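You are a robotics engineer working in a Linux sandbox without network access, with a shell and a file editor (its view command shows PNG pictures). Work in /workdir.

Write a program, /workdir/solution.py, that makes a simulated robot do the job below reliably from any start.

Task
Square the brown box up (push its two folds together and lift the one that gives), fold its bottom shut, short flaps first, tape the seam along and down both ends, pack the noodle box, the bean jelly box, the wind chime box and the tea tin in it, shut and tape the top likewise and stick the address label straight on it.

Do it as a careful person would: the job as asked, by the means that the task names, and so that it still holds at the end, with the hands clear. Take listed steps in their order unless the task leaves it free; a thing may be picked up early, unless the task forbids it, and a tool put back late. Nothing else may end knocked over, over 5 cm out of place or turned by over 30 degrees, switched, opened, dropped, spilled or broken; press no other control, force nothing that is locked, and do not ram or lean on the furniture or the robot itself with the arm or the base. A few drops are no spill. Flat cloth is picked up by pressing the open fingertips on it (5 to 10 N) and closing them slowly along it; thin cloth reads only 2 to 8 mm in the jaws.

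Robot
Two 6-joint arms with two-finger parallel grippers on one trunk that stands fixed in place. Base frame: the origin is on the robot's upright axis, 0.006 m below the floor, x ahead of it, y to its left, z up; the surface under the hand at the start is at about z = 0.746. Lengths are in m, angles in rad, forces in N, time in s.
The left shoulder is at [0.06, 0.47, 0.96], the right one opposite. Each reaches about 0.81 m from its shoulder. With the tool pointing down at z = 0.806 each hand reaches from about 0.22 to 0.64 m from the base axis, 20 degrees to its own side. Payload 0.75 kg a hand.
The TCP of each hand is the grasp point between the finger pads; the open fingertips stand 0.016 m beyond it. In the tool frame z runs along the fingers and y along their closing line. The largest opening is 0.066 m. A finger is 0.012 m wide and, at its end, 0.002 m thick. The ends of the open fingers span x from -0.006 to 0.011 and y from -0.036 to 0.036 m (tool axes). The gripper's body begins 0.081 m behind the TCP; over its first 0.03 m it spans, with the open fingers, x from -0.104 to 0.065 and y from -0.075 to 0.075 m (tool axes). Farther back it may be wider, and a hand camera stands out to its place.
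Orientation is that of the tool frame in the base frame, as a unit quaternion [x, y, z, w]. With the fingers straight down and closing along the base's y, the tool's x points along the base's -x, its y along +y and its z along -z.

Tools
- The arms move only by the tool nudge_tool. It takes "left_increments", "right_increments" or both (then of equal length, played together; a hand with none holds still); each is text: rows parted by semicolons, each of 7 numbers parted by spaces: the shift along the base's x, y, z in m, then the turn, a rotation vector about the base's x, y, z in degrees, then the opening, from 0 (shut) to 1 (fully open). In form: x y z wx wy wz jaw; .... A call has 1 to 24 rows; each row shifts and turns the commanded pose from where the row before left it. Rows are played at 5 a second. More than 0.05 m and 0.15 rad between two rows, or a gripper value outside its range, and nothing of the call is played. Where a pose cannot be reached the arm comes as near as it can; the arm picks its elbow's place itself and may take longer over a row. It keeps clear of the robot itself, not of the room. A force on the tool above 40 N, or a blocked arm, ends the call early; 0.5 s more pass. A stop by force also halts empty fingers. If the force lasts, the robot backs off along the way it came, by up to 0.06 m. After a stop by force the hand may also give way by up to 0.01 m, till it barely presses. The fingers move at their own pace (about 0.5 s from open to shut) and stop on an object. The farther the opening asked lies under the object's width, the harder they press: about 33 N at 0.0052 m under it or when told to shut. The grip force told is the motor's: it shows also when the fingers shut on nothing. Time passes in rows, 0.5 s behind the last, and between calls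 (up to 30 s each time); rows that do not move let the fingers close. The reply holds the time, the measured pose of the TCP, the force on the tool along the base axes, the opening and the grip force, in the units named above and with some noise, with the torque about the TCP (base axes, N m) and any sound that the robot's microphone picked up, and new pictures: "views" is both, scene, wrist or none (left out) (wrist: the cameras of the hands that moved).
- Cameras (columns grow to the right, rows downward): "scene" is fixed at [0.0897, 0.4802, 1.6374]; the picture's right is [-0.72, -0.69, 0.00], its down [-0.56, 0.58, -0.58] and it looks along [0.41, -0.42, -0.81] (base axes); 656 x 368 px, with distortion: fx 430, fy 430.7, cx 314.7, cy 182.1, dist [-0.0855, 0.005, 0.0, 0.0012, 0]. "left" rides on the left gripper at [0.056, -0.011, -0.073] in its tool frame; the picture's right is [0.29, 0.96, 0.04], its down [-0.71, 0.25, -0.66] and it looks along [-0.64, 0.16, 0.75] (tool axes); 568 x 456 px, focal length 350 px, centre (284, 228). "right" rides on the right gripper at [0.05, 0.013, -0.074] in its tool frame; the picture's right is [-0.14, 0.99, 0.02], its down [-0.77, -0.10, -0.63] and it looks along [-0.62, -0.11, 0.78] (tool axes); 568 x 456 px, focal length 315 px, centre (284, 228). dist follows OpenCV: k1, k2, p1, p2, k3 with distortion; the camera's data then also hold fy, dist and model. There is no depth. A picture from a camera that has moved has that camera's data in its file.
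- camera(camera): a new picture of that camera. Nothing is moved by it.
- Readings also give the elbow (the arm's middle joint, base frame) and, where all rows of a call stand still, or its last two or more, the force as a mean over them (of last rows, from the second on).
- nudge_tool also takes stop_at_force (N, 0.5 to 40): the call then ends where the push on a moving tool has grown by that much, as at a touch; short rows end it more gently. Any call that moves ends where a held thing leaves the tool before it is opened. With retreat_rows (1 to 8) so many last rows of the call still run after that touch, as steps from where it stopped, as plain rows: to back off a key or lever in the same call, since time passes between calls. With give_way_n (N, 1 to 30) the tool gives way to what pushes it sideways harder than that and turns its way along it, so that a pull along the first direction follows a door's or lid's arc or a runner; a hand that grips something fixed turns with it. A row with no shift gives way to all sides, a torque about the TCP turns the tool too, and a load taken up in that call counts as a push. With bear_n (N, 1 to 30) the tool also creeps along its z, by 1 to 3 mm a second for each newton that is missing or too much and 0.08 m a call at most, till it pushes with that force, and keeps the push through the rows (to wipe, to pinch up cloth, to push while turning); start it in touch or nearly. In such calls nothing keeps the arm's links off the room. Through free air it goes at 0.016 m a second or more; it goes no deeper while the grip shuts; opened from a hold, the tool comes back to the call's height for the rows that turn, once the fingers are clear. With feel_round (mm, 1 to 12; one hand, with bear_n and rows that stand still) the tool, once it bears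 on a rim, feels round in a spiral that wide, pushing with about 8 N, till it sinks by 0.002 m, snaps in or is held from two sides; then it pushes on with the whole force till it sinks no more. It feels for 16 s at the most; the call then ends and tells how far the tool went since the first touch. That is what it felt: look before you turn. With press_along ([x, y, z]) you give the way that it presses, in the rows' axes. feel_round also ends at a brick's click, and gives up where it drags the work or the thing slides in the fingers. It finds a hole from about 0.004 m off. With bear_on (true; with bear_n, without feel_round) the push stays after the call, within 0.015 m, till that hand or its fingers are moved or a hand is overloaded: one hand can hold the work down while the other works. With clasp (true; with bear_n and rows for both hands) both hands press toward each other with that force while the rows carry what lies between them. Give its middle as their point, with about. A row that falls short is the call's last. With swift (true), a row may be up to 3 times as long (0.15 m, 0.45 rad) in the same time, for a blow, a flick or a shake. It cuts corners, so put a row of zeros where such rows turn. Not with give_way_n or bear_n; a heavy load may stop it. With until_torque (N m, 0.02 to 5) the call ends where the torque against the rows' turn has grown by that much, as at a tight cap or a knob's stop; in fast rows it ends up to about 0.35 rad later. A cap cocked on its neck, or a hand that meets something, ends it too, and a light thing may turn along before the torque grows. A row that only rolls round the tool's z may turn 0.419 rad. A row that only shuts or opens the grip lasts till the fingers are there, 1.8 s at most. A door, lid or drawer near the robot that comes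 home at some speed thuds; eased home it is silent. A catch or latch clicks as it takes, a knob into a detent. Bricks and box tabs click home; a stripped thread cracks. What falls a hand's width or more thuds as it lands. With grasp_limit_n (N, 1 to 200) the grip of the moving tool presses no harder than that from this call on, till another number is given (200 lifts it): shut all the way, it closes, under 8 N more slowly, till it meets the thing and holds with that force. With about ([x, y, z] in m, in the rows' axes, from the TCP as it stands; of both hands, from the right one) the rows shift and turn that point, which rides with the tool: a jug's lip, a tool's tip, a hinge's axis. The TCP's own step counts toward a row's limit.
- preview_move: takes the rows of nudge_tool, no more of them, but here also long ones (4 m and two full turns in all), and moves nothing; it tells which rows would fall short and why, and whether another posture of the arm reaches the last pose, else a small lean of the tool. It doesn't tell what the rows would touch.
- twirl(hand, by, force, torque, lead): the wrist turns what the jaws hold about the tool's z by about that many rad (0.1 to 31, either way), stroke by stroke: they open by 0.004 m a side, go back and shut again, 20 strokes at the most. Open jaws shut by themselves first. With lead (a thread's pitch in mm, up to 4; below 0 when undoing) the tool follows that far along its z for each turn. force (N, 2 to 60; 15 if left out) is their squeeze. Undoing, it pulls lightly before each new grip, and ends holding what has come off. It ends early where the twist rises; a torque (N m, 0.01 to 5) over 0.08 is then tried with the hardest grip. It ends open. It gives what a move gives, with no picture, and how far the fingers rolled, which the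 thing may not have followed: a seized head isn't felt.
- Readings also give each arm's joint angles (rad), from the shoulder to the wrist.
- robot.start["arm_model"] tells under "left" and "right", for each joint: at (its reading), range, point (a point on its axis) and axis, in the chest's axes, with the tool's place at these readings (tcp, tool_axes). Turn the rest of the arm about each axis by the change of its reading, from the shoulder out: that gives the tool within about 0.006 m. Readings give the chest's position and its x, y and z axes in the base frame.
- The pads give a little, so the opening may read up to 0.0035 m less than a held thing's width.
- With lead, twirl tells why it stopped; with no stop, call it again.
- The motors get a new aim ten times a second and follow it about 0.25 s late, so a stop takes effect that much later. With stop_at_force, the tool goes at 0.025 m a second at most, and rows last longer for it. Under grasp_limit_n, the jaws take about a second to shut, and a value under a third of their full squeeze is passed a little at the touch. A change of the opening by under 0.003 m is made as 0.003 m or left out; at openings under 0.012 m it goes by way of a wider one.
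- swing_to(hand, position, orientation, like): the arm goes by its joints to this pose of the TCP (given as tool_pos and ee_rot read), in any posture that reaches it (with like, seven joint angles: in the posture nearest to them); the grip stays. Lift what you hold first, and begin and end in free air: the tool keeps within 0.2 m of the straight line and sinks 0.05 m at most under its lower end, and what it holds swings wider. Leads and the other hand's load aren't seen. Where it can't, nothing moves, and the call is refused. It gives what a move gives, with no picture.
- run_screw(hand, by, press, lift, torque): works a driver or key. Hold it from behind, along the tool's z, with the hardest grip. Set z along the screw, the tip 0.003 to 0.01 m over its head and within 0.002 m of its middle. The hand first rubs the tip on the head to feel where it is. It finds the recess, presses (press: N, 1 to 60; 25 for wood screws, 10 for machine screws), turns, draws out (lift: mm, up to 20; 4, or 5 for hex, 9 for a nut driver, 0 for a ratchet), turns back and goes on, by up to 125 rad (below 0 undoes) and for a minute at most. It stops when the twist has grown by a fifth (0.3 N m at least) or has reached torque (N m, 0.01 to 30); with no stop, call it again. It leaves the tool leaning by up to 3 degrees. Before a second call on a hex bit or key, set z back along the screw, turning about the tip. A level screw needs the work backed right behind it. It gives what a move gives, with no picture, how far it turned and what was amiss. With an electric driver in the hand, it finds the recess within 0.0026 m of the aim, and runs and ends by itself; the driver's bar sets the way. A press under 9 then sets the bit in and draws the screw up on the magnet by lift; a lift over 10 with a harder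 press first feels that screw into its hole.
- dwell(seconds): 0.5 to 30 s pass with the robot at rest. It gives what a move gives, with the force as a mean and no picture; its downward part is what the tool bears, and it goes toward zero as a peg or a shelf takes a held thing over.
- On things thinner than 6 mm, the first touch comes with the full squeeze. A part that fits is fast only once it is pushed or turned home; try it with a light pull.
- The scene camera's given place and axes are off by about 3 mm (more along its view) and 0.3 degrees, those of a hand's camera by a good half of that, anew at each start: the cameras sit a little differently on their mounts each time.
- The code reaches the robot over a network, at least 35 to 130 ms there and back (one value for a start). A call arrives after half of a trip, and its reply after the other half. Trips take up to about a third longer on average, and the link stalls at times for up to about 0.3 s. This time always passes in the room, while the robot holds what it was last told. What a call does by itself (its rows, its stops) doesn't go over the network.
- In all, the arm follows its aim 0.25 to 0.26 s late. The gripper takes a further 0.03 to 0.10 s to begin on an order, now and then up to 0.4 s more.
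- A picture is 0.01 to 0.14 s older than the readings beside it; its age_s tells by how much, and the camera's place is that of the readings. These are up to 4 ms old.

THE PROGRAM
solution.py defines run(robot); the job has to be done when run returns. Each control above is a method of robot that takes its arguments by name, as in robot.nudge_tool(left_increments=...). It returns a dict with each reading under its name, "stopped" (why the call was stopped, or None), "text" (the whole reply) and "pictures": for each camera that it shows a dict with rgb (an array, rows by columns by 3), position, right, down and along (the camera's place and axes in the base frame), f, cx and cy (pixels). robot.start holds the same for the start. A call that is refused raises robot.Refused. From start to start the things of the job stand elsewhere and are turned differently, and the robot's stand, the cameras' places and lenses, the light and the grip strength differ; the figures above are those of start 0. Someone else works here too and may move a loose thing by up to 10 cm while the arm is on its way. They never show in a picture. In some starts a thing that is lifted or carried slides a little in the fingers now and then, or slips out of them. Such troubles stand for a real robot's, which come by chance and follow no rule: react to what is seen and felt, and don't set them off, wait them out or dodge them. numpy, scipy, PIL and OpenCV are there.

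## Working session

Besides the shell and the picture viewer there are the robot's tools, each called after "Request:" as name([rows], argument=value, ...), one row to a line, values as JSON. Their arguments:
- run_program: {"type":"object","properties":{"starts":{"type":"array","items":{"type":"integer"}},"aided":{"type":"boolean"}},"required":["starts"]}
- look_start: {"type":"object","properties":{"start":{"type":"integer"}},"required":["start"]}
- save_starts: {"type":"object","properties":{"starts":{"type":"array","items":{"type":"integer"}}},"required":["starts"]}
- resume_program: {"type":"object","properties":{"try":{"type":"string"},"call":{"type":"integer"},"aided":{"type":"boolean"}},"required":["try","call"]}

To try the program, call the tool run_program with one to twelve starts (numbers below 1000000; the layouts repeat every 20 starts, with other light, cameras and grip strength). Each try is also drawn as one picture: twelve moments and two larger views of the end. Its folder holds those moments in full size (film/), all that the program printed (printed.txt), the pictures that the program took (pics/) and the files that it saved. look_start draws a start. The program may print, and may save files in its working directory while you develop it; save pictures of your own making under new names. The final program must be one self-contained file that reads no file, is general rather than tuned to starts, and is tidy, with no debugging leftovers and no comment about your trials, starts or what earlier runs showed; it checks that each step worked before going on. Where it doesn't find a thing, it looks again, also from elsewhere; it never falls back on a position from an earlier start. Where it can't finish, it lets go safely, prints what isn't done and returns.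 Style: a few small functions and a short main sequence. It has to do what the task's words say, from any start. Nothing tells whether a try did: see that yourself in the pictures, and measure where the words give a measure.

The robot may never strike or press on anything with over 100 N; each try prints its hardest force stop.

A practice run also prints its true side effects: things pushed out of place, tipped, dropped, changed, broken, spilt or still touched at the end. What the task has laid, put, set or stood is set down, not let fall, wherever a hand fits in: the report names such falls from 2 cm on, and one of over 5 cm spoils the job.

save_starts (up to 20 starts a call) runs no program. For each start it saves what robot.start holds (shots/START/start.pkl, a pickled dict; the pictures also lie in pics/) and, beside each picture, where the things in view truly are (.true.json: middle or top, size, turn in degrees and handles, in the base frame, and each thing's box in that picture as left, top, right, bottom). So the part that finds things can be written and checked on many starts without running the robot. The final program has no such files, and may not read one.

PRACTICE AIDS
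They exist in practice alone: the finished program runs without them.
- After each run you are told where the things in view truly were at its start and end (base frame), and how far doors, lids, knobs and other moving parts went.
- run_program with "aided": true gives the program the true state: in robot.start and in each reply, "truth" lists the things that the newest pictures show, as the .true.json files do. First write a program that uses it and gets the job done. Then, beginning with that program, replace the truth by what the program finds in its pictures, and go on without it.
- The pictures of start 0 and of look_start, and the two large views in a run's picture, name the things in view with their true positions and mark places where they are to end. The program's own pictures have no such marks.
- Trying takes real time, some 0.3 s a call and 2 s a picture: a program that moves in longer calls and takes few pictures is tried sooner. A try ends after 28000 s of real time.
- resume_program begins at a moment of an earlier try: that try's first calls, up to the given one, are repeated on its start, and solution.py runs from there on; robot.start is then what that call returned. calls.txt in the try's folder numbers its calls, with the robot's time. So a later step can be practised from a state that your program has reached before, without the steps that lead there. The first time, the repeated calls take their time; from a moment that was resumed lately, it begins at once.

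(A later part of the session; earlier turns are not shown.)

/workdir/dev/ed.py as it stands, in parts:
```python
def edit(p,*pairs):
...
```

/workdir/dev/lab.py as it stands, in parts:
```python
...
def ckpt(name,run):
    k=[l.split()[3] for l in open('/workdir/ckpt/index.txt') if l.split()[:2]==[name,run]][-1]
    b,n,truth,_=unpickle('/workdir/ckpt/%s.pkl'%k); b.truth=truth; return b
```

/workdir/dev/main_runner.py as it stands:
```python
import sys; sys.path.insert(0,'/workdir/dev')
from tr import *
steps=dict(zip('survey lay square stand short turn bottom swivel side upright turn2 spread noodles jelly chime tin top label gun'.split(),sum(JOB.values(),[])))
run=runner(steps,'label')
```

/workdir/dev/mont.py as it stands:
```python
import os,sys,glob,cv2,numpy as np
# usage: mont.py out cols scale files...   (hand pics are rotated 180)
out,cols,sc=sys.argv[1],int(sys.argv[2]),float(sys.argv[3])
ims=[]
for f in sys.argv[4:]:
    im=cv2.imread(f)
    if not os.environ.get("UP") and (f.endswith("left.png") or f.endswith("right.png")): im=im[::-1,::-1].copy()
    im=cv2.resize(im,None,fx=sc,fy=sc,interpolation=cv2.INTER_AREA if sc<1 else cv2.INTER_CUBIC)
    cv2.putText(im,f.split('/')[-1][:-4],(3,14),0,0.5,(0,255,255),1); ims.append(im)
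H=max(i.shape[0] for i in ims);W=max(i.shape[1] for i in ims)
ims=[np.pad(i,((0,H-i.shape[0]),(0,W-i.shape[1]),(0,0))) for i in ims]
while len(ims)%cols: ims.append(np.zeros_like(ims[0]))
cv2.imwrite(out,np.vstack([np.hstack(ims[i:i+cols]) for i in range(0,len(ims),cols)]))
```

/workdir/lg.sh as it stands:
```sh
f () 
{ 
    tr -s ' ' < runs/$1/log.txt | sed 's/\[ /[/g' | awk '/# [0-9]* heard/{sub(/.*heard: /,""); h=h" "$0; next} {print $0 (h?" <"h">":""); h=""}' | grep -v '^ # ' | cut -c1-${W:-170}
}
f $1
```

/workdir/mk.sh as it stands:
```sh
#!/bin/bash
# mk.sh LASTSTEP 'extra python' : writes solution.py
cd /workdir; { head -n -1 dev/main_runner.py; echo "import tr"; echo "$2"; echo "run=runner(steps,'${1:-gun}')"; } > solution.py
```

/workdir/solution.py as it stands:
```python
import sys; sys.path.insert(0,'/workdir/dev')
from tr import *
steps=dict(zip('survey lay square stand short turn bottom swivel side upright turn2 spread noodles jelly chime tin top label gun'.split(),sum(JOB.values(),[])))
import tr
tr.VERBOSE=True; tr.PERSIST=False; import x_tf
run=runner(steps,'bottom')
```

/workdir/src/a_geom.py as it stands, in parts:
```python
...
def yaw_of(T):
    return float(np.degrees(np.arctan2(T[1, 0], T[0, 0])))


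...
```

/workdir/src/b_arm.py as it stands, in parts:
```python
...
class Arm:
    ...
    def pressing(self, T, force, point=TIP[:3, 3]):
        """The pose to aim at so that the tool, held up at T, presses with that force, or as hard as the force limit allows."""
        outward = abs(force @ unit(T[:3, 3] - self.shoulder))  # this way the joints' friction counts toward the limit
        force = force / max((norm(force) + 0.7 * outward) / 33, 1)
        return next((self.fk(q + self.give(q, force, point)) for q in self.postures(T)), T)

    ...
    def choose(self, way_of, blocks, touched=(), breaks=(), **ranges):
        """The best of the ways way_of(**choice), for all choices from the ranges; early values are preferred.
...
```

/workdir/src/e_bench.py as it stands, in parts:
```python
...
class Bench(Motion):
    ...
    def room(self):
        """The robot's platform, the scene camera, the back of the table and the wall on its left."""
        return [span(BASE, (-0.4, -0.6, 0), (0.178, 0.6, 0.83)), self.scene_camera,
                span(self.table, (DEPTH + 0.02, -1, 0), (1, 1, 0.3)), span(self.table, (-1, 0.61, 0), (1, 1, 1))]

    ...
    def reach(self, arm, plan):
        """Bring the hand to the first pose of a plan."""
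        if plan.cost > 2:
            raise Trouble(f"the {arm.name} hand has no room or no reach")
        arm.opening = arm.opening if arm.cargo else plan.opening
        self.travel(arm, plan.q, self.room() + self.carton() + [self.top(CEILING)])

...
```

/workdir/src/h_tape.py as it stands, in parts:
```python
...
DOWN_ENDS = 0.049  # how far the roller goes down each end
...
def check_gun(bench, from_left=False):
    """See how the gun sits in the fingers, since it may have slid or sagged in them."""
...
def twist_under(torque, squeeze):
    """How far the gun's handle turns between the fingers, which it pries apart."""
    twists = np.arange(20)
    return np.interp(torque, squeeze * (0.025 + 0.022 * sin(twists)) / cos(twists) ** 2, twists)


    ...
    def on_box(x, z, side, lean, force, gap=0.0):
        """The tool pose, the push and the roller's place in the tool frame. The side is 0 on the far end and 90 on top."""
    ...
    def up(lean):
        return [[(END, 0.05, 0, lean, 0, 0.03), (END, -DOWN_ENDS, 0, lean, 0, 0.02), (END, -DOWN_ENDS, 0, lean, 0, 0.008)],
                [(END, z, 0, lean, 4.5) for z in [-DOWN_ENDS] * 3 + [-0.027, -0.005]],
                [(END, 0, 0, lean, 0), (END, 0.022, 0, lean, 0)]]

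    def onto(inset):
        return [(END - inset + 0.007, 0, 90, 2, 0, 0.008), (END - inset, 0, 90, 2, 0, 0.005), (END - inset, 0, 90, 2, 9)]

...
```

```bash
cd /workdir && cp -r src old/src_159 && cd dev && cat > /tmp/e.py <<'E'
from ed import edit
edit('h', "twist = max(twist_under(0.172 * force, arm.squeeze), 5) if force and side == 0 else 0",
 "twist = cos(side) * max(twist_under(0.172 * force, arm.squeeze), 5) if force else 0",
 ("    arm, box = bench.right, bench.box\n    along =", "    bench.reach(arm, plan)\n    check_gun(bench, from_left=True)"),
'''    def along(lean):
        return [[(0.03, 0, 90, 3, 11), (-0.03, 0, 90, 12, 11), (-0.075, 0, 90, 24, 10), (0.006 - END, 0, 90, 36, 8)],
                [(0.002 - END, 0, 90, 45, 1), (-END, 0, 135, 55, 0, 0.008), (-END, -0.02, 180, lean + 6, 0, 0.012)],
                [(-END, -0.02, 180, lean + 6, 4.5)] * 2 + [(-END, 0.002 - DOWN_ENDS, 180, lean, 4.5)],
                [(-END, 0.002 - DOWN_ENDS, 180, lean, 4.5), (-END, -0.012, 180, lean + 6, 4.5)],
                [(-END, -0.012, 180, lean, 0, 0.02), (-END, 0.08, 180, 30, 0, 0.05)]]

    def way_of(opening, far, near):
        return [arm.pressing(*on_box(*stage)) for stage in sum(up(far) + [onto(0.01)] + along(near), [])]

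    arm, box = bench.right, bench.box
    plan = arm.choose(way_of, bench.room(), opening=[0], far=(-3, -10, -20), near=(66, 61, 56, 52))
''',
 'up(plan.choice["lean"])','up(plan.choice["far"])',
 "    for stages in along:\n","    for stages in along(plan.choice[\"near\"]):\n",
 "Roll the tape up the far end, along the seam and down the near end, and part it there.","Roll the tape up the far end, along the seam and down the near end, roll back over that end, and part it.")
E
cat ed.py; PYTHONPATH=. python3 /tmp/e.py; cd ..; sed -n '/    def lands/,/^def is_taped/p' src/h_tape.py; ./mk.sh bottom 'tr.VERBOSE=True; tr.PERSIST=False; import x_tf'
```

```text
def edit(p,*pairs):
    import glob; p=p if '/' in p else glob.glob('/workdir/src/'+p+'*.py')[0]
    s=open(p).read()
    for a,b in zip(pairs[::2],pairs[1::2]):
        if isinstance(a,tuple): i=s.index(a[0]); j=s.index(a[1],i) if a[1] else len(s); s=s[:i]+b+s[j:]; continue
        assert s.count(a)==1,(s.count(a),a)
        s=s.replace(a,b)
    open(p,'w').write(s)
    def lands(inset):
        """Whether the roller comes down on the top, and not beyond its edge."""
        roll(onto(inset)[:2])
        bench.go(arm, arm.pressing(*on_box(*onto(inset)[2])), speed=0.03)
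        height = (inv(box.T) @ arm.at @ arm.held.T @ ROLLER.T)[2, 3] - TOP
        print("landed", height)
        if height < 0.003:
            roll(up(2)[-1])
        return height >= 0.003

    def along(lean):
        return [[(0.03, 0, 90, 3, 11), (-0.03, 0, 90, 12, 11), (-0.075, 0, 90, 24, 10), (0.006 - END, 0, 90, 36, 8)],
                [(0.002 - END, 0, 90, 45, 1), (-END, 0, 135, 55, 0, 0.008), (-END, -0.02, 180, lean + 6, 0, 0.012)],
                [(-END, -0.02, 180, lean + 6, 4.5)] * 2 + [(-END, 0.002 - DOWN_ENDS, 180, lean, 4.5)],
                [(-END, 0.002 - DOWN_ENDS, 180, lean, 4.5), (-END, -0.012, 180, lean + 6, 4.5)],
                [(-END, -0.012, 180, lean, 0, 0.02), (-END, 0.08, 180, 30, 0, 0.05)]]

    def way_of(opening, far, near):
        return [arm.pressing(*on_box(*stage)) for stage in sum(up(far) + [onto(0.01)] + along(near), [])]

    arm, box = bench.right, bench.box
    plan = arm.choose(way_of, bench.room(), opening=[0], far=(-3, -10, -20), near=(66, 61, 56, 52))
    bench.reach(arm, plan)
    check_gun(bench, from_left=True)
    for stages in up(plan.choice["far"]):
        roll(stages)
    check_gun(bench, from_left=True)
    if not any(map(lands, (0.012, 0.02, 0.03))):
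        raise Trouble("the tape gun does not get onto the box")
    roll([(0.085, 0, 90, 1, 10), (0.075, 0, 90, 0, 11)])
    hold_beside_seam(bench)
    for stages in along(plan.choice["near"]):
        roll(stages)


def is_taped(bench):
```

```bash
cd /workdir && ./mk.sh bottom 'tr.VERBOSE=True; tr.PERSIST=False; import x_tf; x_tf.STOP=False'
```

```text
(no output)
```

Request:
resume_program(try="159_start25", call=284, aided=true)

```text
start 25: the program ran to its end; ended at 714 s after 113 calls; force stops 0; side effects: none; picture: runs/161_start25/film.png
truly, at the start (base frame, m): brown box middle [0.371, -0.024, 0.744], turned -70.0 degrees; noodle box middle [0.458, 0.28, 0.758], turned 175.0 degrees; brown box inside top [0.329, -0.039, 0.826], turned -70.0 degrees; bean jelly box middle [0.356, 0.148, 0.757], turned -86.0 degrees; wind chime box middle [0.318, 0.316, 0.768], turned -117.0 degrees; tea tin middle [0.279, -0.338, 0.776], turned -95.0 degrees; address label middle [0.564, 0.249, 0.818], turned -120.0 degrees; brown box front bottom flap middle [0.285, -0.055, 0.744], turned to 0.0 degrees (shut 90.0, open 0.0); brown box left bottom flap middle [0.277, -0.021, 0.751], turned to 0.0 degrees (shut 90.0, open 0.0); brown box left wall middle [0.359, 0.009, 0.751], turned to 2.0 degrees (shut 90.0, open 0.0); brown box back bottom flap middle [0.34, -0.205, 0.754], turned to 0.0 degrees (shut 90.0, open 0.0); brown box back wall middle [0.426, -0.174, 0.754], turned to 178.0 degrees (shut 90.0, open 0.0); brown box right bottom flap middle [0.356, -0.237, 0.747], turned to -0.0 degrees (shut 90.0, open 0.0); brown box right wall middle [0.438, -0.207, 0.747], turned to 2.0 degrees (shut 90.0, open 0.0); brown box front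 top flap middle [0.457, 0.007, 0.744], turned to 0.0 degrees (shut 90.0, open 0.0); brown box left top flap middle [0.441, 0.039, 0.751], turned to 0.0 degrees (shut 90.0, open 0.0)
truly, at the end (base frame, m): brown box middle [0.394, -0.102, 0.874], turned -32.0 degrees; noodle box middle [0.471, 0.353, 0.758], turned -77.0 degrees; brown box inside top [0.437, -0.032, 0.918], turned -32.0 degrees; bean jelly box middle [0.339, 0.453, 0.757], turned -4.0 degrees; wind chime box middle [0.318, 0.316, 0.768], turned -117.0 degrees; tea tin middle [0.279, -0.338, 0.776], turned -95.0 degrees; address label middle [0.564, 0.249, 0.818], turned -120.0 degrees; brown box left bottom flap middle [0.37, 0.011, 0.921], turned to 90.0 degrees (shut 90.0, open 0.0); brown box right bottom flap middle [0.498, -0.071, 0.921], turned to 90.0 degrees (shut 90.0, open 0.0); brown box right wall middle [0.534, -0.091, 0.874], turned to 92.2 degrees (shut 90.0, open 0.0); brown box left wall middle [0.335, 0.031, 0.874], turned to 92.2 degrees (shut 90.0, open 0.0); brown box front bottom flap middle [0.415, -0.067, 0.924], turned to 90.2 degrees (shut 90.0, open 0.0); brown box back bottom flap middle [0.453, 0.006, 0.924], turned to 90.3 degrees (shut 90.0, open 0.0); brown box right top flap middle [0.534, -0.091, 0.786], turned to 0.1 degrees (shut 90.0, open 0.0); red tape gun middle [0.391, -0.43, 0.771], turned 50.0 degrees; brown box back wall middle [0.474, 0.041, 0.874], turned to 87.8 degrees (shut 90.0, open 0.0)
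truly, parts that move: brown box front bottom flap turns from 90 (shut) to 0 (open) degrees: 0 at the start, 0 to 90.3 on the way, 90.2 at the end; brown box left bottom flap turns from 90 (shut) to 0 (open) degrees: 0 at the start, 0 to 90.2 on the way, 90 at the end; brown box left wall turns from 90 (shut) to 0 (open) degrees: 2 at the start, 2 to 92.3 on the way, 92.2 at the end; brown box back bottom flap turns from 90 (shut) to 0 (open) degrees: 0 at the start, 0 to 90.3 on the way, 90.3 at the end; brown box back wall turns from 90 (shut) to 0 (open) degrees: 178 at the start, 87.8 to 178 on the way, 87.8 at the end; brown box right bottom flap turns from 90 (shut) to 0 (open) degrees: -0 at the start, -0 to 90 on the way, 90 at the end; brown box right wall turns from 90 (shut) to 0 (open) degrees: 2 at the start, 2 to 92.3 on the way, 92.2 at the end; brown box front top flap turns from 90 (shut) to 0 (open) degrees: 0 at the start, 0 to 1.4 on the way, 0.5 at the end
```

```bash
cd /workdir && W=210 ./lg.sh 161_start25 | sed 's/ up \[[^]]*\] L \[[^]]*\]//' | tail -38
```

```text
loaded /workdir/ckpt/535.7_1.3211_1.2157_7.2580.pkl 534.6_1.3211_1.2157_7.2580
CKPT shut1 161_start25 286 t=536
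 locate tape [0 -1 0] 0.65 near
 plan right 0.04 open=0.04 spin=180 
 close tape [-2 -2 0] z0 [66] change [-2. -1.7]
 ! 303 a move was cut short: out of reach
 hold [47, 29, 27] [-1.8 -1.1 -0.5 0.2 -1. 0.2]
 plan right 0.14 open=0 far=-3 near=66 
 hold [43, 55, 19] [-0.9 -0.3 -0.7 -0.1 -0.8 -0.2]
 hold [48, 40, 47] [8.1 -1.4 2.5 0.7 -0.7 -1.5] < rip, rip>
 > landed 0.0131 < rip>
 > hold [0.003 0. 0.002] < rip rip>
 1/3 #333 rol [-113 -1 11] mod [-5 1 -1] slid [10 2 1] tw 1 dr -2 tilt 90 w 21.7 sq 22 tq 0.14 box [-2 0 0] -0 < rip, rip, rip rip, rip, rip rip, rip>
 2/3 #337 rol [-128 -1 16] mod [-4 2 -1] slid [10 1 1] tw 1 dr -2 tilt 90 w 21.7 sq 22 tq 0.40 box [-2 0 0] -0
 3/3 #341 rol [-139 0 -15] mod [-4 2 -2] slid [11 1 1] tw 1 dr -1 tilt 90 w 21.7 sq 22 tq 0.28 box [-2 0 0] -0
 1/3 #345 rol [-98 -2 35] mod [1 4 9] slid [9 -1 2] tw -2 dr -1 tilt 90 w 22.0 sq 22 tq 0.26 box [1 0 0] 0 < rip, snap>
 2/3 #349 rol [-98 -2 35] mod [1 4 9] slid [9 -1 2] tw -2 dr -1 tilt 90 w 22.0 sq 22 tq 0.25 box [1 0 0] 0
 3/3 #353 rol [-92 -1 12] mod [2 3 7] slid [8 0 2] tw -2 dr -1 tilt 91 w 22.0 sq 22 tq 0.14 box [1 0 0] 0
 1/1 #357 rol [-91 1 12] mod [1 3 -1] slid [7 0 2] tw 0 dr -1 tilt 90 w 21.7 sq 22 tq -0.18 box [1 0 0] 0
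 1/2 #361 rol [-90 -2 13] mod [1 3 -2] slid [7 1 2] tw 0 dr -1 tilt 89 w 21.7 sq 22 tq 0.19 box [1 0 0] 0
 2/2 #365 rol [-99 -2 48] mod [1 3 1] slid [7 -1 1] tw -0 dr -1 tilt 90 w 21.7 sq 22 tq 0.34 box [1 0 0] 0
 1/2 #369 rol [-149 -2 -9] mod [0 3 -1] slid [7 0 1] tw 0 dr -1 tilt 90 w 21.7 sq 22 tq 0.16 box [1 0 0] 0
 2/2 #374 rol [-178 -3 79] mod [-3 3 0] slid [9 1 1] tw 0 dr -1 tilt 90 w 21.7 sq 22 tq 0.12 box [1 0 0] 0
 box [89] moved [2. -0.] 0 c=92 [90 89 90 90] err [1. -0. 0.] 0.1 c=92 b[90 90 90 90] t[0 0 0 0]
 > [0.56 0.53 0.38 0.05 0.05 0.02 0.03 0.03]
 > [0.14 0.13 0.13 0.13 0.12 0.13 0.12 0.12]
 > [0.64 0.66 0.67 0.69 0.69 0.69 0.69 0.68 0.7 0.69 0.7 0.7 0.71 0.7 0.7 0.7 0.73 0.71 0.69 0.71 0.69 0.88]
FAIL Trouble('the tape does not lie all along the seam') tape_seam:174
```

```bash
cd /workdir/dev && cat > /tmp/e.py <<'E'
from ed import edit
edit('h', "        twist = cos(side) * max(twist_under(0.172 * force, arm.squeeze), 5) if force else 0\n","",
 "def on_box(x, z, side, lean, force, gap=0.0):","def on_box(x, z, side, lean, force, gap=0.0, twist=0.0):",
 ("    def up(lean):","    def onto(inset):"),
'''    def up(lean):
        twist = max(twist_under(0.172 * ON_ENDS, arm.squeeze), 5)
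        return [[(END, 0.05, 0, lean, 0, 0.03), (END, -DOWN_ENDS, 0, lean, 0, 0.02), (END, -DOWN_ENDS, 0, lean, 0, 0.008)],
                [(END, z, 0, lean, ON_ENDS, 0, twist) for z in [-DOWN_ENDS] * 3 + [-0.027, -0.005]],
                [(END, 0, 0, lean, 0), (END, 0.022, 0, lean, 0)]]

''',
 ("    def along(lean):", "    def way_of(opening, far, near):"),
'''    def along(lean):
        twist = -twist_under(0.25 + 0.178 * cos(lean - 11) * ON_ENDS, arm.squeeze)
        return [[(0.03, 0, 90, 3, 11), (-0.03, 0, 90, 12, 11), (-0.075, 0, 90, 24, 10), (0.006 - END, 0, 90, 36, 8)],
                [(0.002 - END, 0, 90, 45, 1), (-END, 0, 135, lean, 0, 0.008), (-END, -0.021, 180, lean, 0, 0.012)],
                [(-END, -0.021, 180, lean, ON_ENDS)] * 2 + [(-END, z, 180, lean, ON_ENDS, 0, twist) for z in (-0.03, -DOWN_ENDS)],
                [(-END, z, 180, lean, ON_ENDS, 0, twist) for z in (-DOWN_ENDS, -0.018)],
                [(-END, -0.018, 180, lean, 0, 0.02), (-END, 0.08, 180, 30, 0, 0.05)]]

''',
"near=(66, 61, 56, 52)","near=(78, 72, 67, 62, 58, 54)",
"CANT = 0.035","ON_ENDS = 4.5  # how hard it presses there; more would push the box away\nCANT = 0.035")
E
PYTHONPATH=. python3 /tmp/e.py; cd ..; ./mk.sh bottom 'tr.VERBOSE=True; tr.PERSIST=False; import x_tf; x_tf.STOP=False'
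```

```text
(no output)
```

Request:
resume_program(try="159_start25", call=284, aided=true)

```text
start 25: the program ran to its end; ended at 716 s after 114 calls; force stops 0; side effects: none; picture: runs/162_start25/film.png
truly, at the start (base frame, m): brown box middle [0.371, -0.024, 0.744], turned -70.0 degrees; noodle box middle [0.458, 0.28, 0.758], turned 175.0 degrees; brown box inside top [0.329, -0.039, 0.826], turned -70.0 degrees; bean jelly box middle [0.356, 0.148, 0.757], turned -86.0 degrees; wind chime box middle [0.318, 0.316, 0.768], turned -117.0 degrees; tea tin middle [0.279, -0.338, 0.776], turned -95.0 degrees; address label middle [0.564, 0.249, 0.818], turned -120.0 degrees; brown box front bottom flap middle [0.285, -0.055, 0.744], turned to 0.0 degrees (shut 90.0, open 0.0); brown box left bottom flap middle [0.277, -0.021, 0.751], turned to 0.0 degrees (shut 90.0, open 0.0); brown box left wall middle [0.359, 0.009, 0.751], turned to 2.0 degrees (shut 90.0, open 0.0); brown box back bottom flap middle [0.34, -0.205, 0.754], turned to 0.0 degrees (shut 90.0, open 0.0); brown box back wall middle [0.426, -0.174, 0.754], turned to 178.0 degrees (shut 90.0, open 0.0); brown box right bottom flap middle [0.356, -0.237, 0.747], turned to -0.0 degrees (shut 90.0, open 0.0); brown box right wall middle [0.438, -0.207, 0.747], turned to 2.0 degrees (shut 90.0, open 0.0); brown box front top flap middle [0.457, 0.007, 0.744], turned to 0.0 degrees (shut 90.0, open 0.0); brown box left top flap middle [0.441, 0.039, 0.751], turned to 0.0 degrees (shut 90.0, open 0.0)
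truly, at the end (base frame, m): brown box middle [0.391, -0.1, 0.874], turned -32.0 degrees; noodle box middle [0.471, 0.353, 0.758], turned -77.0 degrees; brown box inside top [0.435, -0.031, 0.918], turned -32.0 degrees; bean jelly box middle [0.339, 0.453, 0.757], turned -4.0 degrees; wind chime box middle [0.318, 0.316, 0.768], turned -117.0 degrees; tea tin middle [0.279, -0.338, 0.776], turned -95.0 degrees; address label middle [0.564, 0.249, 0.818], turned -120.0 degrees; brown box left bottom flap middle [0.368, 0.012, 0.921], turned to 90.0 degrees (shut 90.0, open 0.0); brown box right bottom flap middle [0.496, -0.071, 0.921], turned to 90.0 degrees (shut 90.0, open 0.0); brown box right wall middle [0.531, -0.091, 0.874], turned to 92.2 degrees (shut 90.0, open 0.0); brown box left wall middle [0.333, 0.033, 0.874], turned to 92.2 degrees (shut 90.0, open 0.0); brown box front bottom flap middle [0.413, -0.066, 0.924], turned to 90.2 degrees (shut 90.0, open 0.0); brown box back bottom flap middle [0.451, 0.007, 0.924], turned to 90.3 degrees (shut 90.0, open 0.0); brown box right top flap middle [0.531, -0.091, 0.786], turned to 0.1 degrees (shut 90.0, open 0.0); red tape gun middle [0.395, -0.429, 0.771], turned 48.0 degrees; brown box back wall middle [0.472, 0.042, 0.874], turned to 87.8 degrees (shut 90.0, open 0.0)
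truly, parts that move: brown box front bottom flap turns from 90 (shut) to 0 (open) degrees: 0 at the start, 0 to 90.3 on the way, 90.2 at the end; brown box left bottom flap turns from 90 (shut) to 0 (open) degrees: 0 at the start, 0 to 90.2 on the way, 90 at the end; brown box left wall turns from 90 (shut) to 0 (open) degrees: 2 at the start, 2 to 92.3 on the way, 92.2 at the end; brown box back bottom flap turns from 90 (shut) to 0 (open) degrees: 0 at the start, 0 to 90.3 on the way, 90.3 at the end; brown box back wall turns from 90 (shut) to 0 (open) degrees: 178 at the start, 87.8 to 178 on the way, 87.8 at the end; brown box right bottom flap turns from 90 (shut) to 0 (open) degrees: -0 at the start, -0 to 90.2 on the way, 90 at the end; brown box right wall turns from 90 (shut) to 0 (open) degrees: 2 at the start, 2 to 92.3 on the way, 92.2 at the end; brown box front top flap turns from 90 (shut) to 0 (open) degrees: 0 at the start, 0 to 1.4 on the way, 0.3 at the end
```

```bash
cd /workdir && W=210 ./lg.sh 162_start25 | sed 's/ up \[[^]]*\] L \[[^]]*\]//' | tail -26
```

```text
 locate tape [0 -1 0] 0.68 near
 plan right 0.04 open=0.04 spin=180 
 close tape [-2 -2 0] z0 [66] change [-1.8 -1.8]
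 hold [47, 28, 26] [-1.2 -1.2 -0.6 0.2 -1. 0.3]
 plan right 0.14 open=0 far=-3 near=78 
 hold [47, 46, 17] [-0.5 -1.3 -0.6 -0. -0.8 -0.1]
 hold [47, 44, 49] [6.5 -1.6 -0.6 -0.4 -3.2 -0.8] < rip, rip>
 > landed 0.0129 < rip>
 > hold [0.003 0.002 0.002] < rip rip>
 1/3 #332 rol [-110 3 10] mod [-5 1 0] slid [10 1 1] tw 1 dr -3 tilt 90 w 21.7 sq 22 tq 0.16 box [-2 0 0] -0 < rip, rip rip, rip, rip rip, rip>
 2/3 #336 rol [-130 1 11] mod [-4 1 -1] slid [10 1 1] tw 0 dr -3 tilt 90 w 21.7 sq 22 tq 0.34 box [-2 0 0] -0
 3/3 #340 rol [-139 0 -24] mod [-3 1 -1] slid [10 1 0] tw 0 dr -3 tilt 89 w 21.7 sq 22 tq 0.38 box [-2 0 0] -0
 1/4 #344 rol [-129 2 -26] mod [-1 2 7] slid [10 0 1] tw -2 dr -3 tilt 90 w 22.0 sq 22 tq 0.63 box [-2 0 0] -0 < rip>
 2/4 #348 rol [-129 2 -26] mod [-1 2 7] slid [10 0 1] tw -2 dr -3 tilt 90 w 22.0 sq 21 tq 0.64 box [-2 0 0] -0
 3/4 #352 rol [-130 3 -39] mod [4 1 15] slid [9 -1 1] tw -5 dr -3 tilt 90 w 22.7 sq 22 tq 0.78 box [-2 0 0] -0
 4/4 #356 rol [-129 3 -58] mod [3 1 16] slid [9 -1 1] tw -5 dr -3 tilt 90 w 22.7 sq 21 tq 0.62 box [-2 0 0] -0 < rip>
 1/2 #360 rol [-130 3 -59] mod [4 1 17] slid [9 -1 1] tw -6 dr -3 tilt 90 w 22.7 sq 22 tq 0.63 box [-2 0 0] -0
 2/2 #364 rol [-129 4 -35] mod [5 -1 21] slid [10 -1 0] tw -7 dr -4 tilt 90 w 23.4 sq 22 tq 0.54 box [-2 0 0] -0
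 1/2 #368 rol [-160 3 -43] mod [7 0 22] slid [9 -1 1] tw -7 dr -4 tilt 90 w 23.4 sq 22 tq 0.22 box [-2 0 0] -0
 2/2 #373 rol [-199 2 68] mod [18 1 8] slid [10 2 1] tw -7 dr -4 tilt 90 w 23.4 sq 22 tq 0.09 box [-2 0 0] -0 < snap>
 ! 377 a move was cut short: out of reach
 box [89] moved [0. 1.] -0 c=92 [90 89 90 90] err [1. -0. 0.] 0.1 c=92 b[90 90 90 90] t[0 1 0 0]
 > [0.51 0.43 0.39 0.38 0.34 0.35 0.35 0.31]
 > [0.14 0.14 0.13 0.13 0.13 0.13 0.13 0.13]
 > [0.64 0.65 0.65 0.69 0.69 0.71 0.68 0.7 0.7 0.68 0.71 0.7 0.7 0.71 0.72 0.7 0.71 0.7 0.69 0.71 0.72 0.9 ]
CKPT bottom 162_start25 400 t=716
```

```bash
cd /workdir && P=runs/162_start25/pics; python3 dev/mont.py tmp/a.png 2 1.2 $(ls $P/*.png | tail -2); cd dev; PYTHONPATH=. python3 -c "
from ed import edit
edit('h','twist_under(0.25 + 0.178','twist_under(0.28 + 0.178','for z in (-DOWN_ENDS, -0.018)]','for z in (-DOWN_ENDS, -0.015)]','[(-END, -0.018, 180, lean, 0, 0.02)','[(-END, -0.015, 180, lean, 0, 0.02)')"; cd ..; W=170 ./lg.sh 159_start36 | sed -n '/CKPT chime/,/RETRY/p' | head -30;  W=170 ./lg.sh 159_start36 | grep 'tea\|CKPT\|!' | head -40
```

```text
CKPT chime 159_start36 540 t=997
 locate tea [14 4 0] 0.17 near
 locate tea [-16 -1 0] 0.16 near
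 locate tea [34 233 0] 0.22 
 locate tea [139 335 0] 0.07 near
 locate tea [39 233 0] 0.14 near
RETRY 589 Trouble('the tea tin is not to be found') again:82>pack:405>find:165
 locate tea [2 -1 0] 0.78 
CKPT survey 159_start36 62 t=94
CKPT lay 159_start36 63 t=104
 aside tea tin [0.38 -0.33]
 locate tea [3 0 0] 0.82 near
 close tea [3 0 0] z-1 [84] change [-0.1 -0.4]
 ! 96 a move was cut short: stopped in row 7 (right hand): the held thing left the tool; the commanded pose is now the measured one
 aside tea tin [0.38 -0.33]
 locate tea [3 0 0] 0.78 near
 close tea [-6 74 0] z-1 [0] change [0. 0.]
 aside tea tin [0.38 -0.34]
 locate tea [4 1 0] 0.76 near
 close tea [4 0 0] z-1 [83] change [-0.5 -0.5]
 ! 129 a move was cut short: stopped in row 10 (right hand): the held thing left the tool; the commanded pose is now the measured one
 aside tea tin [0.39 -0.41]
 locate tea [4 0 0] 0.83 near
 close tea [4 -1 0] z-1 [85] change [0.1 -0.7]
CKPT pushed 159_start36 184 t=311
CKPT square 159_start36 209 t=371
 ! 210 a move was cut short: out of reach
CKPT stand 159_start36 227 t=412
CKPT short 159_start36 243 t=457
CKPT turn 159_start36 261 t=484
CKPT shut1 159_start36 274 t=507
CKPT bottom 159_start36 348 t=659
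CKPT swivel 159_start36 362 t=681
CKPT side 159_start36 377 t=719
CKPT upright 159_start36 399 t=765
CKPT turn2 159_start36 417 t=794
CKPT spread 159_start36 433 t=831
CKPT noodles 159_start36 469 t=883
CKPT jelly 159_start36 504 t=938
CKPT chime 159_start36 540 t=997
 locate tea [14 4 0] 0.17 near
 locate tea [-16 -1 0] 0.16 near
 locate tea [34 233 0] 0.22 
 locate tea [139 335 0] 0.07 near
 locate tea [39 233 0] 0.14 near
RETRY 589 Trouble('the tea tin is not to be found') again:82>pack:405>find:165
 locate tea [-93 1080 0] 0.26 
```

View /workdir/tmp/a.png

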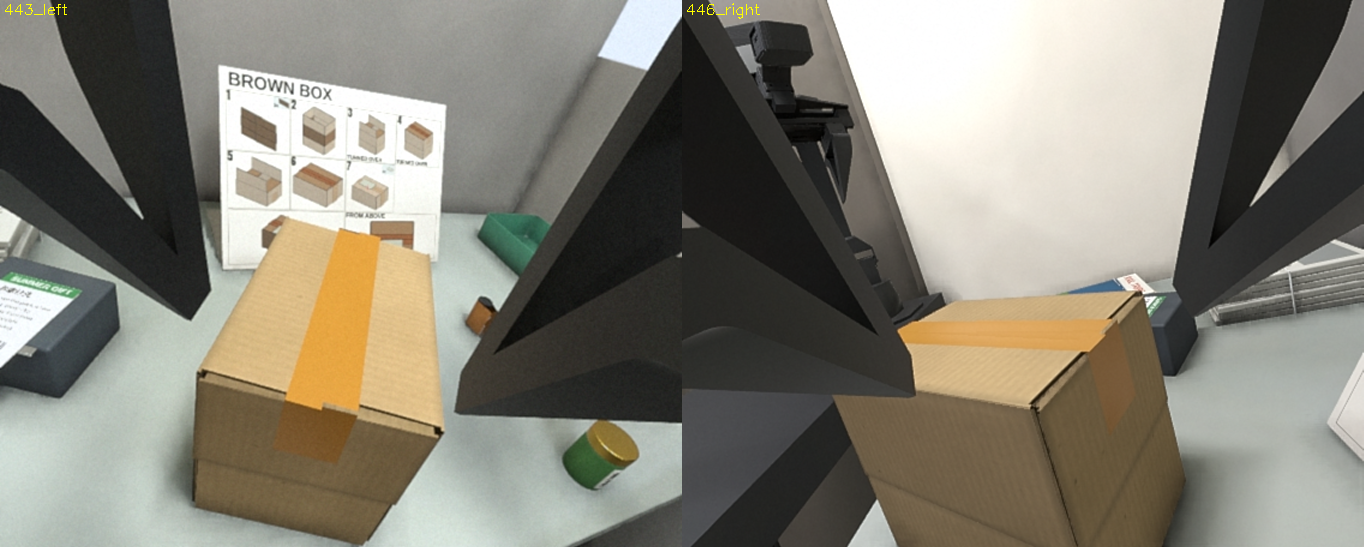

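```bash
cd /workdir && python3 - <<'E'
import glob,cv2,numpy as np
F=sorted(glob.glob('runs/159_start36/pics/*scene.png')); ims=[]; last=-9
for f in F:
    n=int(f.split('/')[-1][:3])
    if n-last<3 or n>480: continue
    last=n; im=cv2.resize(cv2.imread(f)[0:140,280:500],None,fx=1.6,fy=1.6); cv2.putText(im,str(n),(3,14),0,.5,(0,255,255)); ims.append(im)
ims+=[ims[0]*0]*(-len(ims)%4)
cv2.imwrite('tmp/a.png',np.vstack([np.hstack(ims[i:i+4]) for i in range(0,len(ims),4)]))
E
cat src/f_hands.py
```

```text
# ---------------------------------------------------------------- taking and putting things

ABOVE = CEILING + 0.03


def raised(T, height):
    return shift(0, 0, height) @ T


def hold_on(thing, spin):
    """The level frame at the place where the fingertips take a thing."""
    return thing.T @ shift(thing.kind.hold(thing.size)) @ turn(Z, spin)


def grasp(hold, pitch, roll=0, along=0):
    return tip_at(hold @ turn(X, roll), (along, 0, 0), (sin(pitch), 0, -cos(pitch)), Y)


def over(arm, T, height):
    """The pose so high over T; near the end of its reach the hand leans back there."""
    tip = pose((T @ TIP)[:3, 3])
    lean = np.interp(norm(apply(raised(T, height), -HAND * Z) - arm.shoulder), (0.51, 0.58), (0, 16))
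    return raised(tip @ turn(unit(np.cross(tip[:3, 3] - arm.shoulder, Z)), lean) @ inv(tip) @ T, height)


def feel_table(bench, arm):
    """Lower the fingertips in small steps till they are held up, and tell how high they are then."""
    def lowest(T):
        return arm.hand_points(T, arm.opening)[:, 2].min()

    for height in bench.table[2, 3] + np.arange(0.002, -0.014, -0.002):
        bench.go(arm, raised(arm.aim, height - lowest(arm.aim)), speed=0.03)
        if lowest(arm.at) > height + 0.005:
            break
    return lowest(arm.at)


def take(bench, arm, kind, plan):
    """Check from close by that a thing is still there, and shut the fingers on it."""
    if not bench.other(arm).busy:
        bench.park(bench.other(arm))
    bench.reach(arm, plan)
    thing, (spin, pitch, roll, along) = bench.things[kind], (plan.choice.get(name, 0) for name in ("spin", "pitch", "roll", "along"))
    bench.go(arm, raised(grasp(hold_on(thing, spin), pitch, roll, along), 0.045))
    bench.settle(arm)
    seen, share = bench.refine(thing, [bench.snap(arm)], 0.001, (30, 16, 8, 4, 3))
    if share < 0.4 or max(apart(seen.T, thing.T) / (0.012, 0.12)) > 1:
        raise Missed(f"the {kind.name} has moved")
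    T = grasp(hold_on(seen, spin), pitch, roll, along)
    bench.go(arm, raised(T, 0.032), speed=0.05)
    bench.settle(arm)
    bench.go(arm, T, speed=0.04)
    bench.grip([arm], 0, kind.force)
    squarely = spin if kind is TIN else round(spin / 90) * 90
    arm.carry(seen.moved(inv(grasp(hold_on(seen, squarely), pitch, 0, along))))
    if abs(arm.width - np.ptp(arm.cargo[-1].corners[:, 1])) > 0.006:
        raise Missed(f"the fingers did not shut well on the {kind.name}")
    bench.things[kind] = seen


def release(bench, arm, T, opening):
    """Let go of what the hand holds, which has come to rest with the tool at T."""
    bench.grip([arm], opening)
    bench.things[arm.held.kind] = arm.held.moved(T).lying()
    arm.carry()


def let_go(bench, arm):
    """Open the hand and draw it back and up."""
    arm.carry()
    bench.grip([arm], min(arm.width + 0.012, OPEN))
    arm.busy, back = False, raised(arm.aim @ shift(0, 0, -0.04), 0.01)
    with suppress(Trouble):
        bench.go(arm, back, speed=0.06)
        bench.go(arm, over(arm, back, bench.headroom(back)))


def again(bench, attempt, *arguments):
    """Make an attempt at handling a thing, and make it anew where the thing was missed."""
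    for last in (False, False, False, True):
        try:
            return attempt(bench, *arguments)
        except Missed:
            if last:
                raise
            let_go(bench, min(bench.arms, key=lambda arm: (arm.busy, not arm.cargo, arm.at[2, 3])))


def way_to_move(bench, thing, moves):
    """The arm and the best plan for moving a thing. Each move is a function from its hold to where that may go."""
    def way_of(opening, spin, pitch, roll, along, move):
        here, there = grasp(hold_on(thing, spin), pitch, roll, along), grasp(move(hold_on(thing, spin)), pitch, 0, along)
        return [over(arm, here, ABOVE), here, over(arm, there, bench.headroom(there)), raised(there, 0.04), there]

    def plan_for(along):
        return arm.choose(way_of, bench.room() + beside, bench.carton() + bench.loose() + [bench.top()], [2] * (kind is not GUN),
                          opening=kind.openings(thing.size), spin=kind.spins, pitch=kind.pitches, roll=(0, 12, -12),
                          along=[along], move=moves)

    kind, arm = thing.kind, bench.nearest_arm(thing.T)
    beside = [block for block in bench.loose(kind) if not bench.box.holds(block)]
    plan = plan_for(0)
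    if plan.cost > 1.3 and kind in (NOODLES, JELLY):
        plan = min(plan, plan_for(-0.033), key=lambda plan: plan.cost)
    return arm, plan


def put(bench, arm, way, opening):
    """Bring what the hand holds down by a way of three poses, and leave it there."""
    if arm.held.kind is not GUN:
        bench.reach(arm, Plan(0, arm.effort(way)[1], way, opening, None))
        bench.go(arm, way[1], speed=0.07)
        bench.settle(arm)
    bench.go(arm, raised(way[2], -0.003), speed=0.03)
    release(bench, arm, way[2], min(opening, arm.width + 0.012))
    bench.go(arm, way[1], way[0], speed=0.07)


def transfer(bench, kind, arm, plan):
    """Lift a thing over to another place; the heavy gun is slid there."""
    take(bench, arm, kind, plan)
    if kind is not GUN:
        bench.go(arm, raised(arm.aim, 0.035), plan.way[0], speed=0.05)
    put(bench, arm, plan.way[2:], plan.opening)


def obstacles(bench, kind):
    """What a thing that is set down on the table has to keep away from."""
    return bench.loose(kind) + bench.carton() + bench.room() + [span(bench.table, (-1, -1, -1), (-0.015, 1, 1))]


def opened_box(bench):
    """The box as it will stand to be packed."""
    return Carton(level(*bench.work_spot, bench.table[2, 3] + TOP, ASLANT), 90, (-36, -50) * 2, (90,) * 4)


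def on_spot(bench, thing):
    """How far a thing reaches into the room that the box needs on its work spot."""
    return SWING - clearance(vec(*bench.work_spot, thing.T[2, 3])[None], thing.blocks(), SWING)


def lifting(bench, gun, spin=180):
    """The way down to the gun's handle and up again. Held flat, the gun would sag in the fingers, so its nose trails on the table."""
    shoulder, nose, way = bench.right.shoulder, pose((gun.T @ ROLLER.T)[:3, 3]), []
    outward = unit((hold_on(gun, 0)[:3, 3] - shoulder) * (1, 1, 0))
    for tilt in (0, 12, 24, 36, 48):
        move = nose @ turn(np.cross(Z, outward), tilt) @ inv(nose)
        lowest = min(block.corners[:, 2].min() for block in gun.moved(move).blocks())
        T = raised(move @ grasp(hold_on(gun, spin), 0), gun.T[2, 3] - lowest)
        way.append(shift(-outward * max(norm(apply(T, -HAND * Z) - shoulder) - 0.45, 0) * ramp(tilt, 0, 30)) @ T)
    return [raised(way[0], ABOVE)] + way + [raised(way[-1], 0.05)]


def gun_lane(bench):
    """The room that the gun sweeps as it is lifted."""
    gun = bench.things[GUN]
    way = lifting(bench, gun)[1:]
    blocks = [block for T in densely(way) for block in gun.moved(T @ inv(way[0])).blocks()]
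    return [block for block in blocks if block.corners[:, 2].min() < bench.table[2, 3] + CEILING]


def too_far(bench, gun):
    """How far the gun lies beyond where the right hand can lift it."""
    return max(norm(hold_on(gun, 0)[:2, 3] - bench.right.shoulder[:2]) - 0.51, 0)


def slide_gun(bench, steps):
    gun = bench.things[GUN]
    transfer(bench, GUN, *way_to_move(bench, gun, [shift(step).dot for step in steps]))
    bench.gun_slid = bench.gun_slid + (bench.things[GUN].T - gun.T)[:3, 3]


def clear_gun(bench, points=np.zeros((1, 3))):
    """Slide the gun into reach, and just out of the way of a hand that is to pass through the points."""
    def drawback(step):
        room = min(clearance(avoided - step, gun.blocks()) + 0.01, clearance(own + step, others), 0.022)
        return norm(step) + 3 * too_far(bench, gun.moved(shift(step))) - 20 * room

    gun, others = bench.find(GUN), obstacles(bench, GUN)
    own = skins(gun.blocks())
    avoided = np.vstack([points[points[:, 2] < own[:, 2].max() + 0.01], bench.clutter])
    steps = [vec(cos(bearing), sin(bearing), 0) * length for bearing in range(0, 360, 15) for length in np.arange(0.02, 0.15, 0.015)]
    slide_gun(bench, sorted(steps, key=drawback)[:3])


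def return_gun(bench):
    if norm(bench.gun_slid) > 0.01:
        bench.find(GUN)
        slide_gun(bench, [-bench.gun_slid])


def set_aside(bench, kind, points=np.zeros((1, 3))):
    """Move a thing to where it is easy to get at, and out of the way of a hand that is to pass through the points."""
    def drawback(T):
        own, fingers = thing._replace(T=T).blocks()[0], Block(T @ shift(0, 0, 0.03), vec(thing.size[0], 0.1, 0.06))
        return (0.1 * abs(norm(T[:2, 3] - shoulder) - 0.4) + 0.002 * np.sum(own.gaps(bench.clutter) < 0.002)
                + 2 * on_spot(bench, thing._replace(T=T)) - clearance(apply(T, [0.14 * Z]), opened, 0.1)
                - clearance(fingers.skin, others, 0.05) - 20 * clearance(own.skin, others, 0.014) - 3 * clearance(points, [own], 0.025))

    thing, opened = bench.find(kind), opened_box(bench).blocks()
    shoulder = bench.nearest_arm(thing.T).shoulder[:2]
    others = obstacles(bench, kind) + gun_lane(bench) * int(shoulder[1] < 0)
    places = [min((level(*shoulder, bench.table[2, 3], -np.sign(shoulder[1]) * bearing) @ level(out, 0, 0, yaw)
                   for bearing in range(-8, 50, 4)), key=drawback)
              for out in np.arange(0.25, 0.56, 0.025) for yaw in (0, -30, 30, -60, 60, 90)]
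    places += [shift(*step, 0) @ thing.T for step in itertools.product(np.linspace(-0.05, 0.05, 11), repeat=2)]
    places.sort(key=drawback)
    moves = [lambda hold, T=T: T @ shift(kind.hold(thing.size)) for T in places[:25] if drawback(T) < drawback(places[0]) + 0.03]
    transfer(bench, kind, *way_to_move(bench, thing, moves))


def make_room(bench, points, kinds=(GUN, *GOODS)):
    """Move the things that lie where something is to pass through the points."""
    points = points[points[:, 2] < bench.table[2, 3] + CEILING]
    for kind in kinds:
        thing = bench.things[kind]
        if len(points) and not bench.box.holds(thing) and clearance(points, thing.blocks()) < 0.006:
            again(bench, clear_gun, points) if kind is GUN else again(bench, set_aside, kind, points)


Each = namedtuple("Each", "left right")  # a stage that differs between the hands


def prepare(bench, hands, stages, **ranges):
    """Bring the hands to the first of some stages; hands[arm](arm, *stage, **choice) is the pose of each at a stage.

    For each hand the choice from the ranges is made that suits all stages best, and things that are in the way even
    so are first set aside. The result is a function that takes the hands on through stages, in step.
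    """
    def way_of(arm, through, **choice):
        return [hands[arm](arm, *getattr(stage, arm.name, stage), **choice) for stage in through]

    def best(arm, blocks):
        return arm.choose(partial(way_of, arm, stages), bench.room() + blocks, [bench.top()], **ranges)

    def advance(further, speed=0.07):
        bench.move({arm: way_of(arm, further, **choices[arm]) for arm in hands}, speed)

    for arm in hands:
        if best(arm, bench.loose()).cost > 0.6:
            plan = best(arm, bench.things[LABEL].blocks())
            make_room(bench, np.vstack([arm.hand_points(T, plan.opening) for T in densely(plan.way)]))
    choices = {}
    for arm in hands:
        plan = best(arm, bench.loose())
        bench.reach(arm, plan)
        choices[arm] = plan.choice
    return advance
```

View /workdir/tmp/a.png

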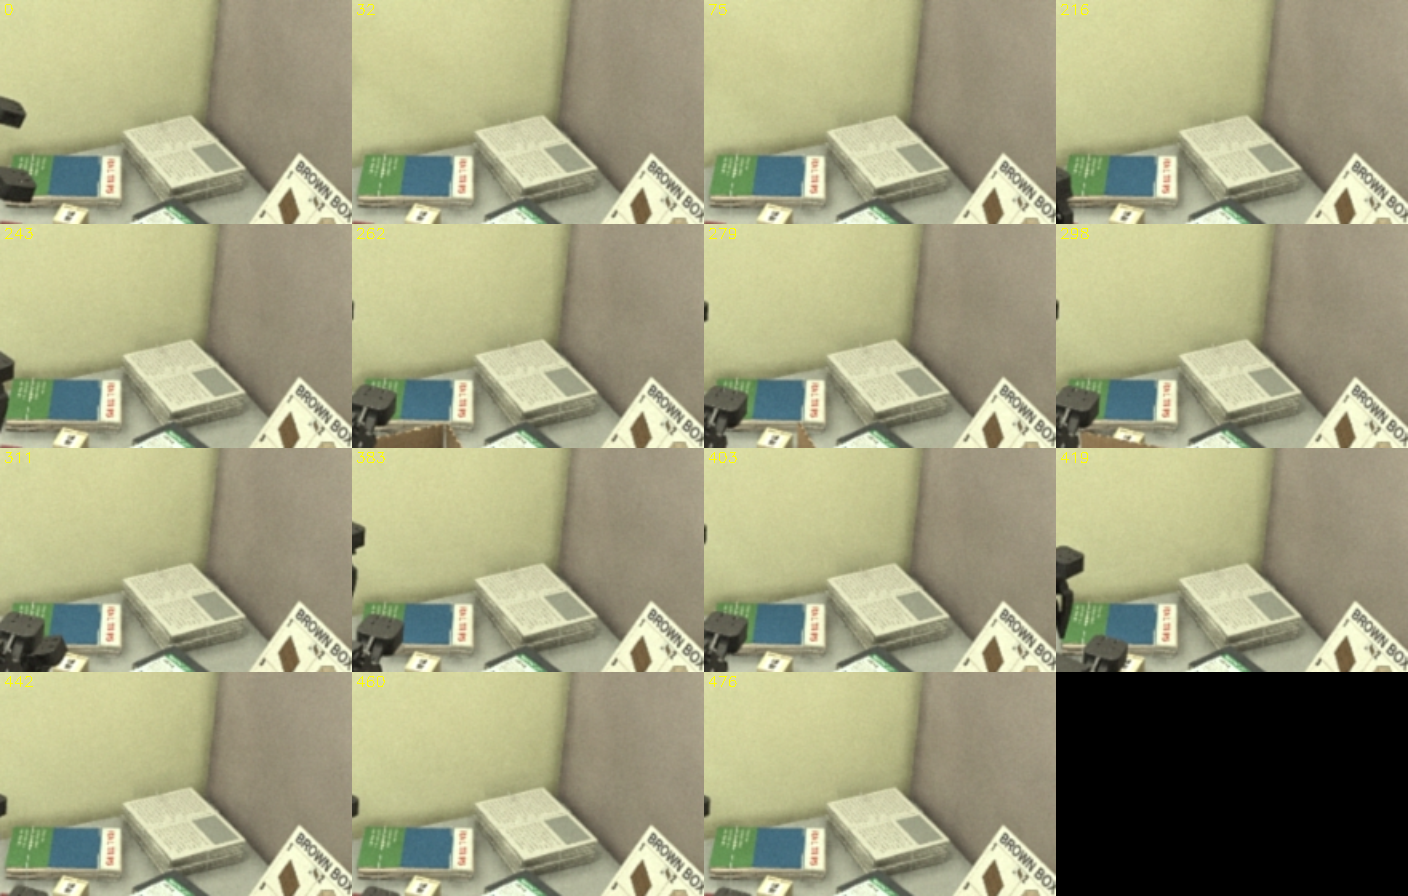

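```bash
cd /workdir && python3 - <<'E'
import glob,cv2,numpy as np
F=sorted(glob.glob('runs/159_start36/pics/*scene.png')); ims=[]; last=-9
for f in F:
    n=int(f.split('/')[-1][:3])
    if n-last<3 or n>480 or n<70: continue
    last=n; im=cv2.resize(cv2.imread(f)[110:270,480:656],None,fx=1.3,fy=1.3); cv2.putText(im,str(n),(3,14),0,.5,(0,255,255)); ims.append(im)
ims+=[ims[0]*0]*(-len(ims)%5)
A=np.vstack([np.hstack(ims[i:i+5]) for i in range(0,len(ims),5)])
R=[f for f in sorted(glob.glob('runs/159_start36/pics/*right.png')) if 585<int(f.split('/')[-1][:3])<610][:2]
B=np.hstack([cv2.imread(f)[::-1,::-1] for f in R]); B=cv2.resize(B,(A.shape[1],B.shape[0]*A.shape[1]//B.shape[1]))
cv2.imwrite('tmp/a.png',np.vstack([A,B]))
import sys; sys.path.insert(0,'dev')
from lab import *
for n in('survey','pushed','bottom'):
    b=ckpt(n,'159_start36'); b=b[0] if isinstance(b,tuple) else b; print(n,b.things[TIN].T[:3,3].round(3),b.things[GUN].T[:3,3].round(3),yaw_of(b.things[GUN].T))
E
```

```text
survey [ 0.381 -0.333  0.736] [ 0.594 -0.34   0.736] -18.98550198387429
pushed [ 0.58  -0.543  0.736] [ 0.592 -0.377  0.736] -18.572093615543167
bottom [ 0.58  -0.543  0.736] [ 0.591 -0.373  0.734] -17.974657401561768
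```

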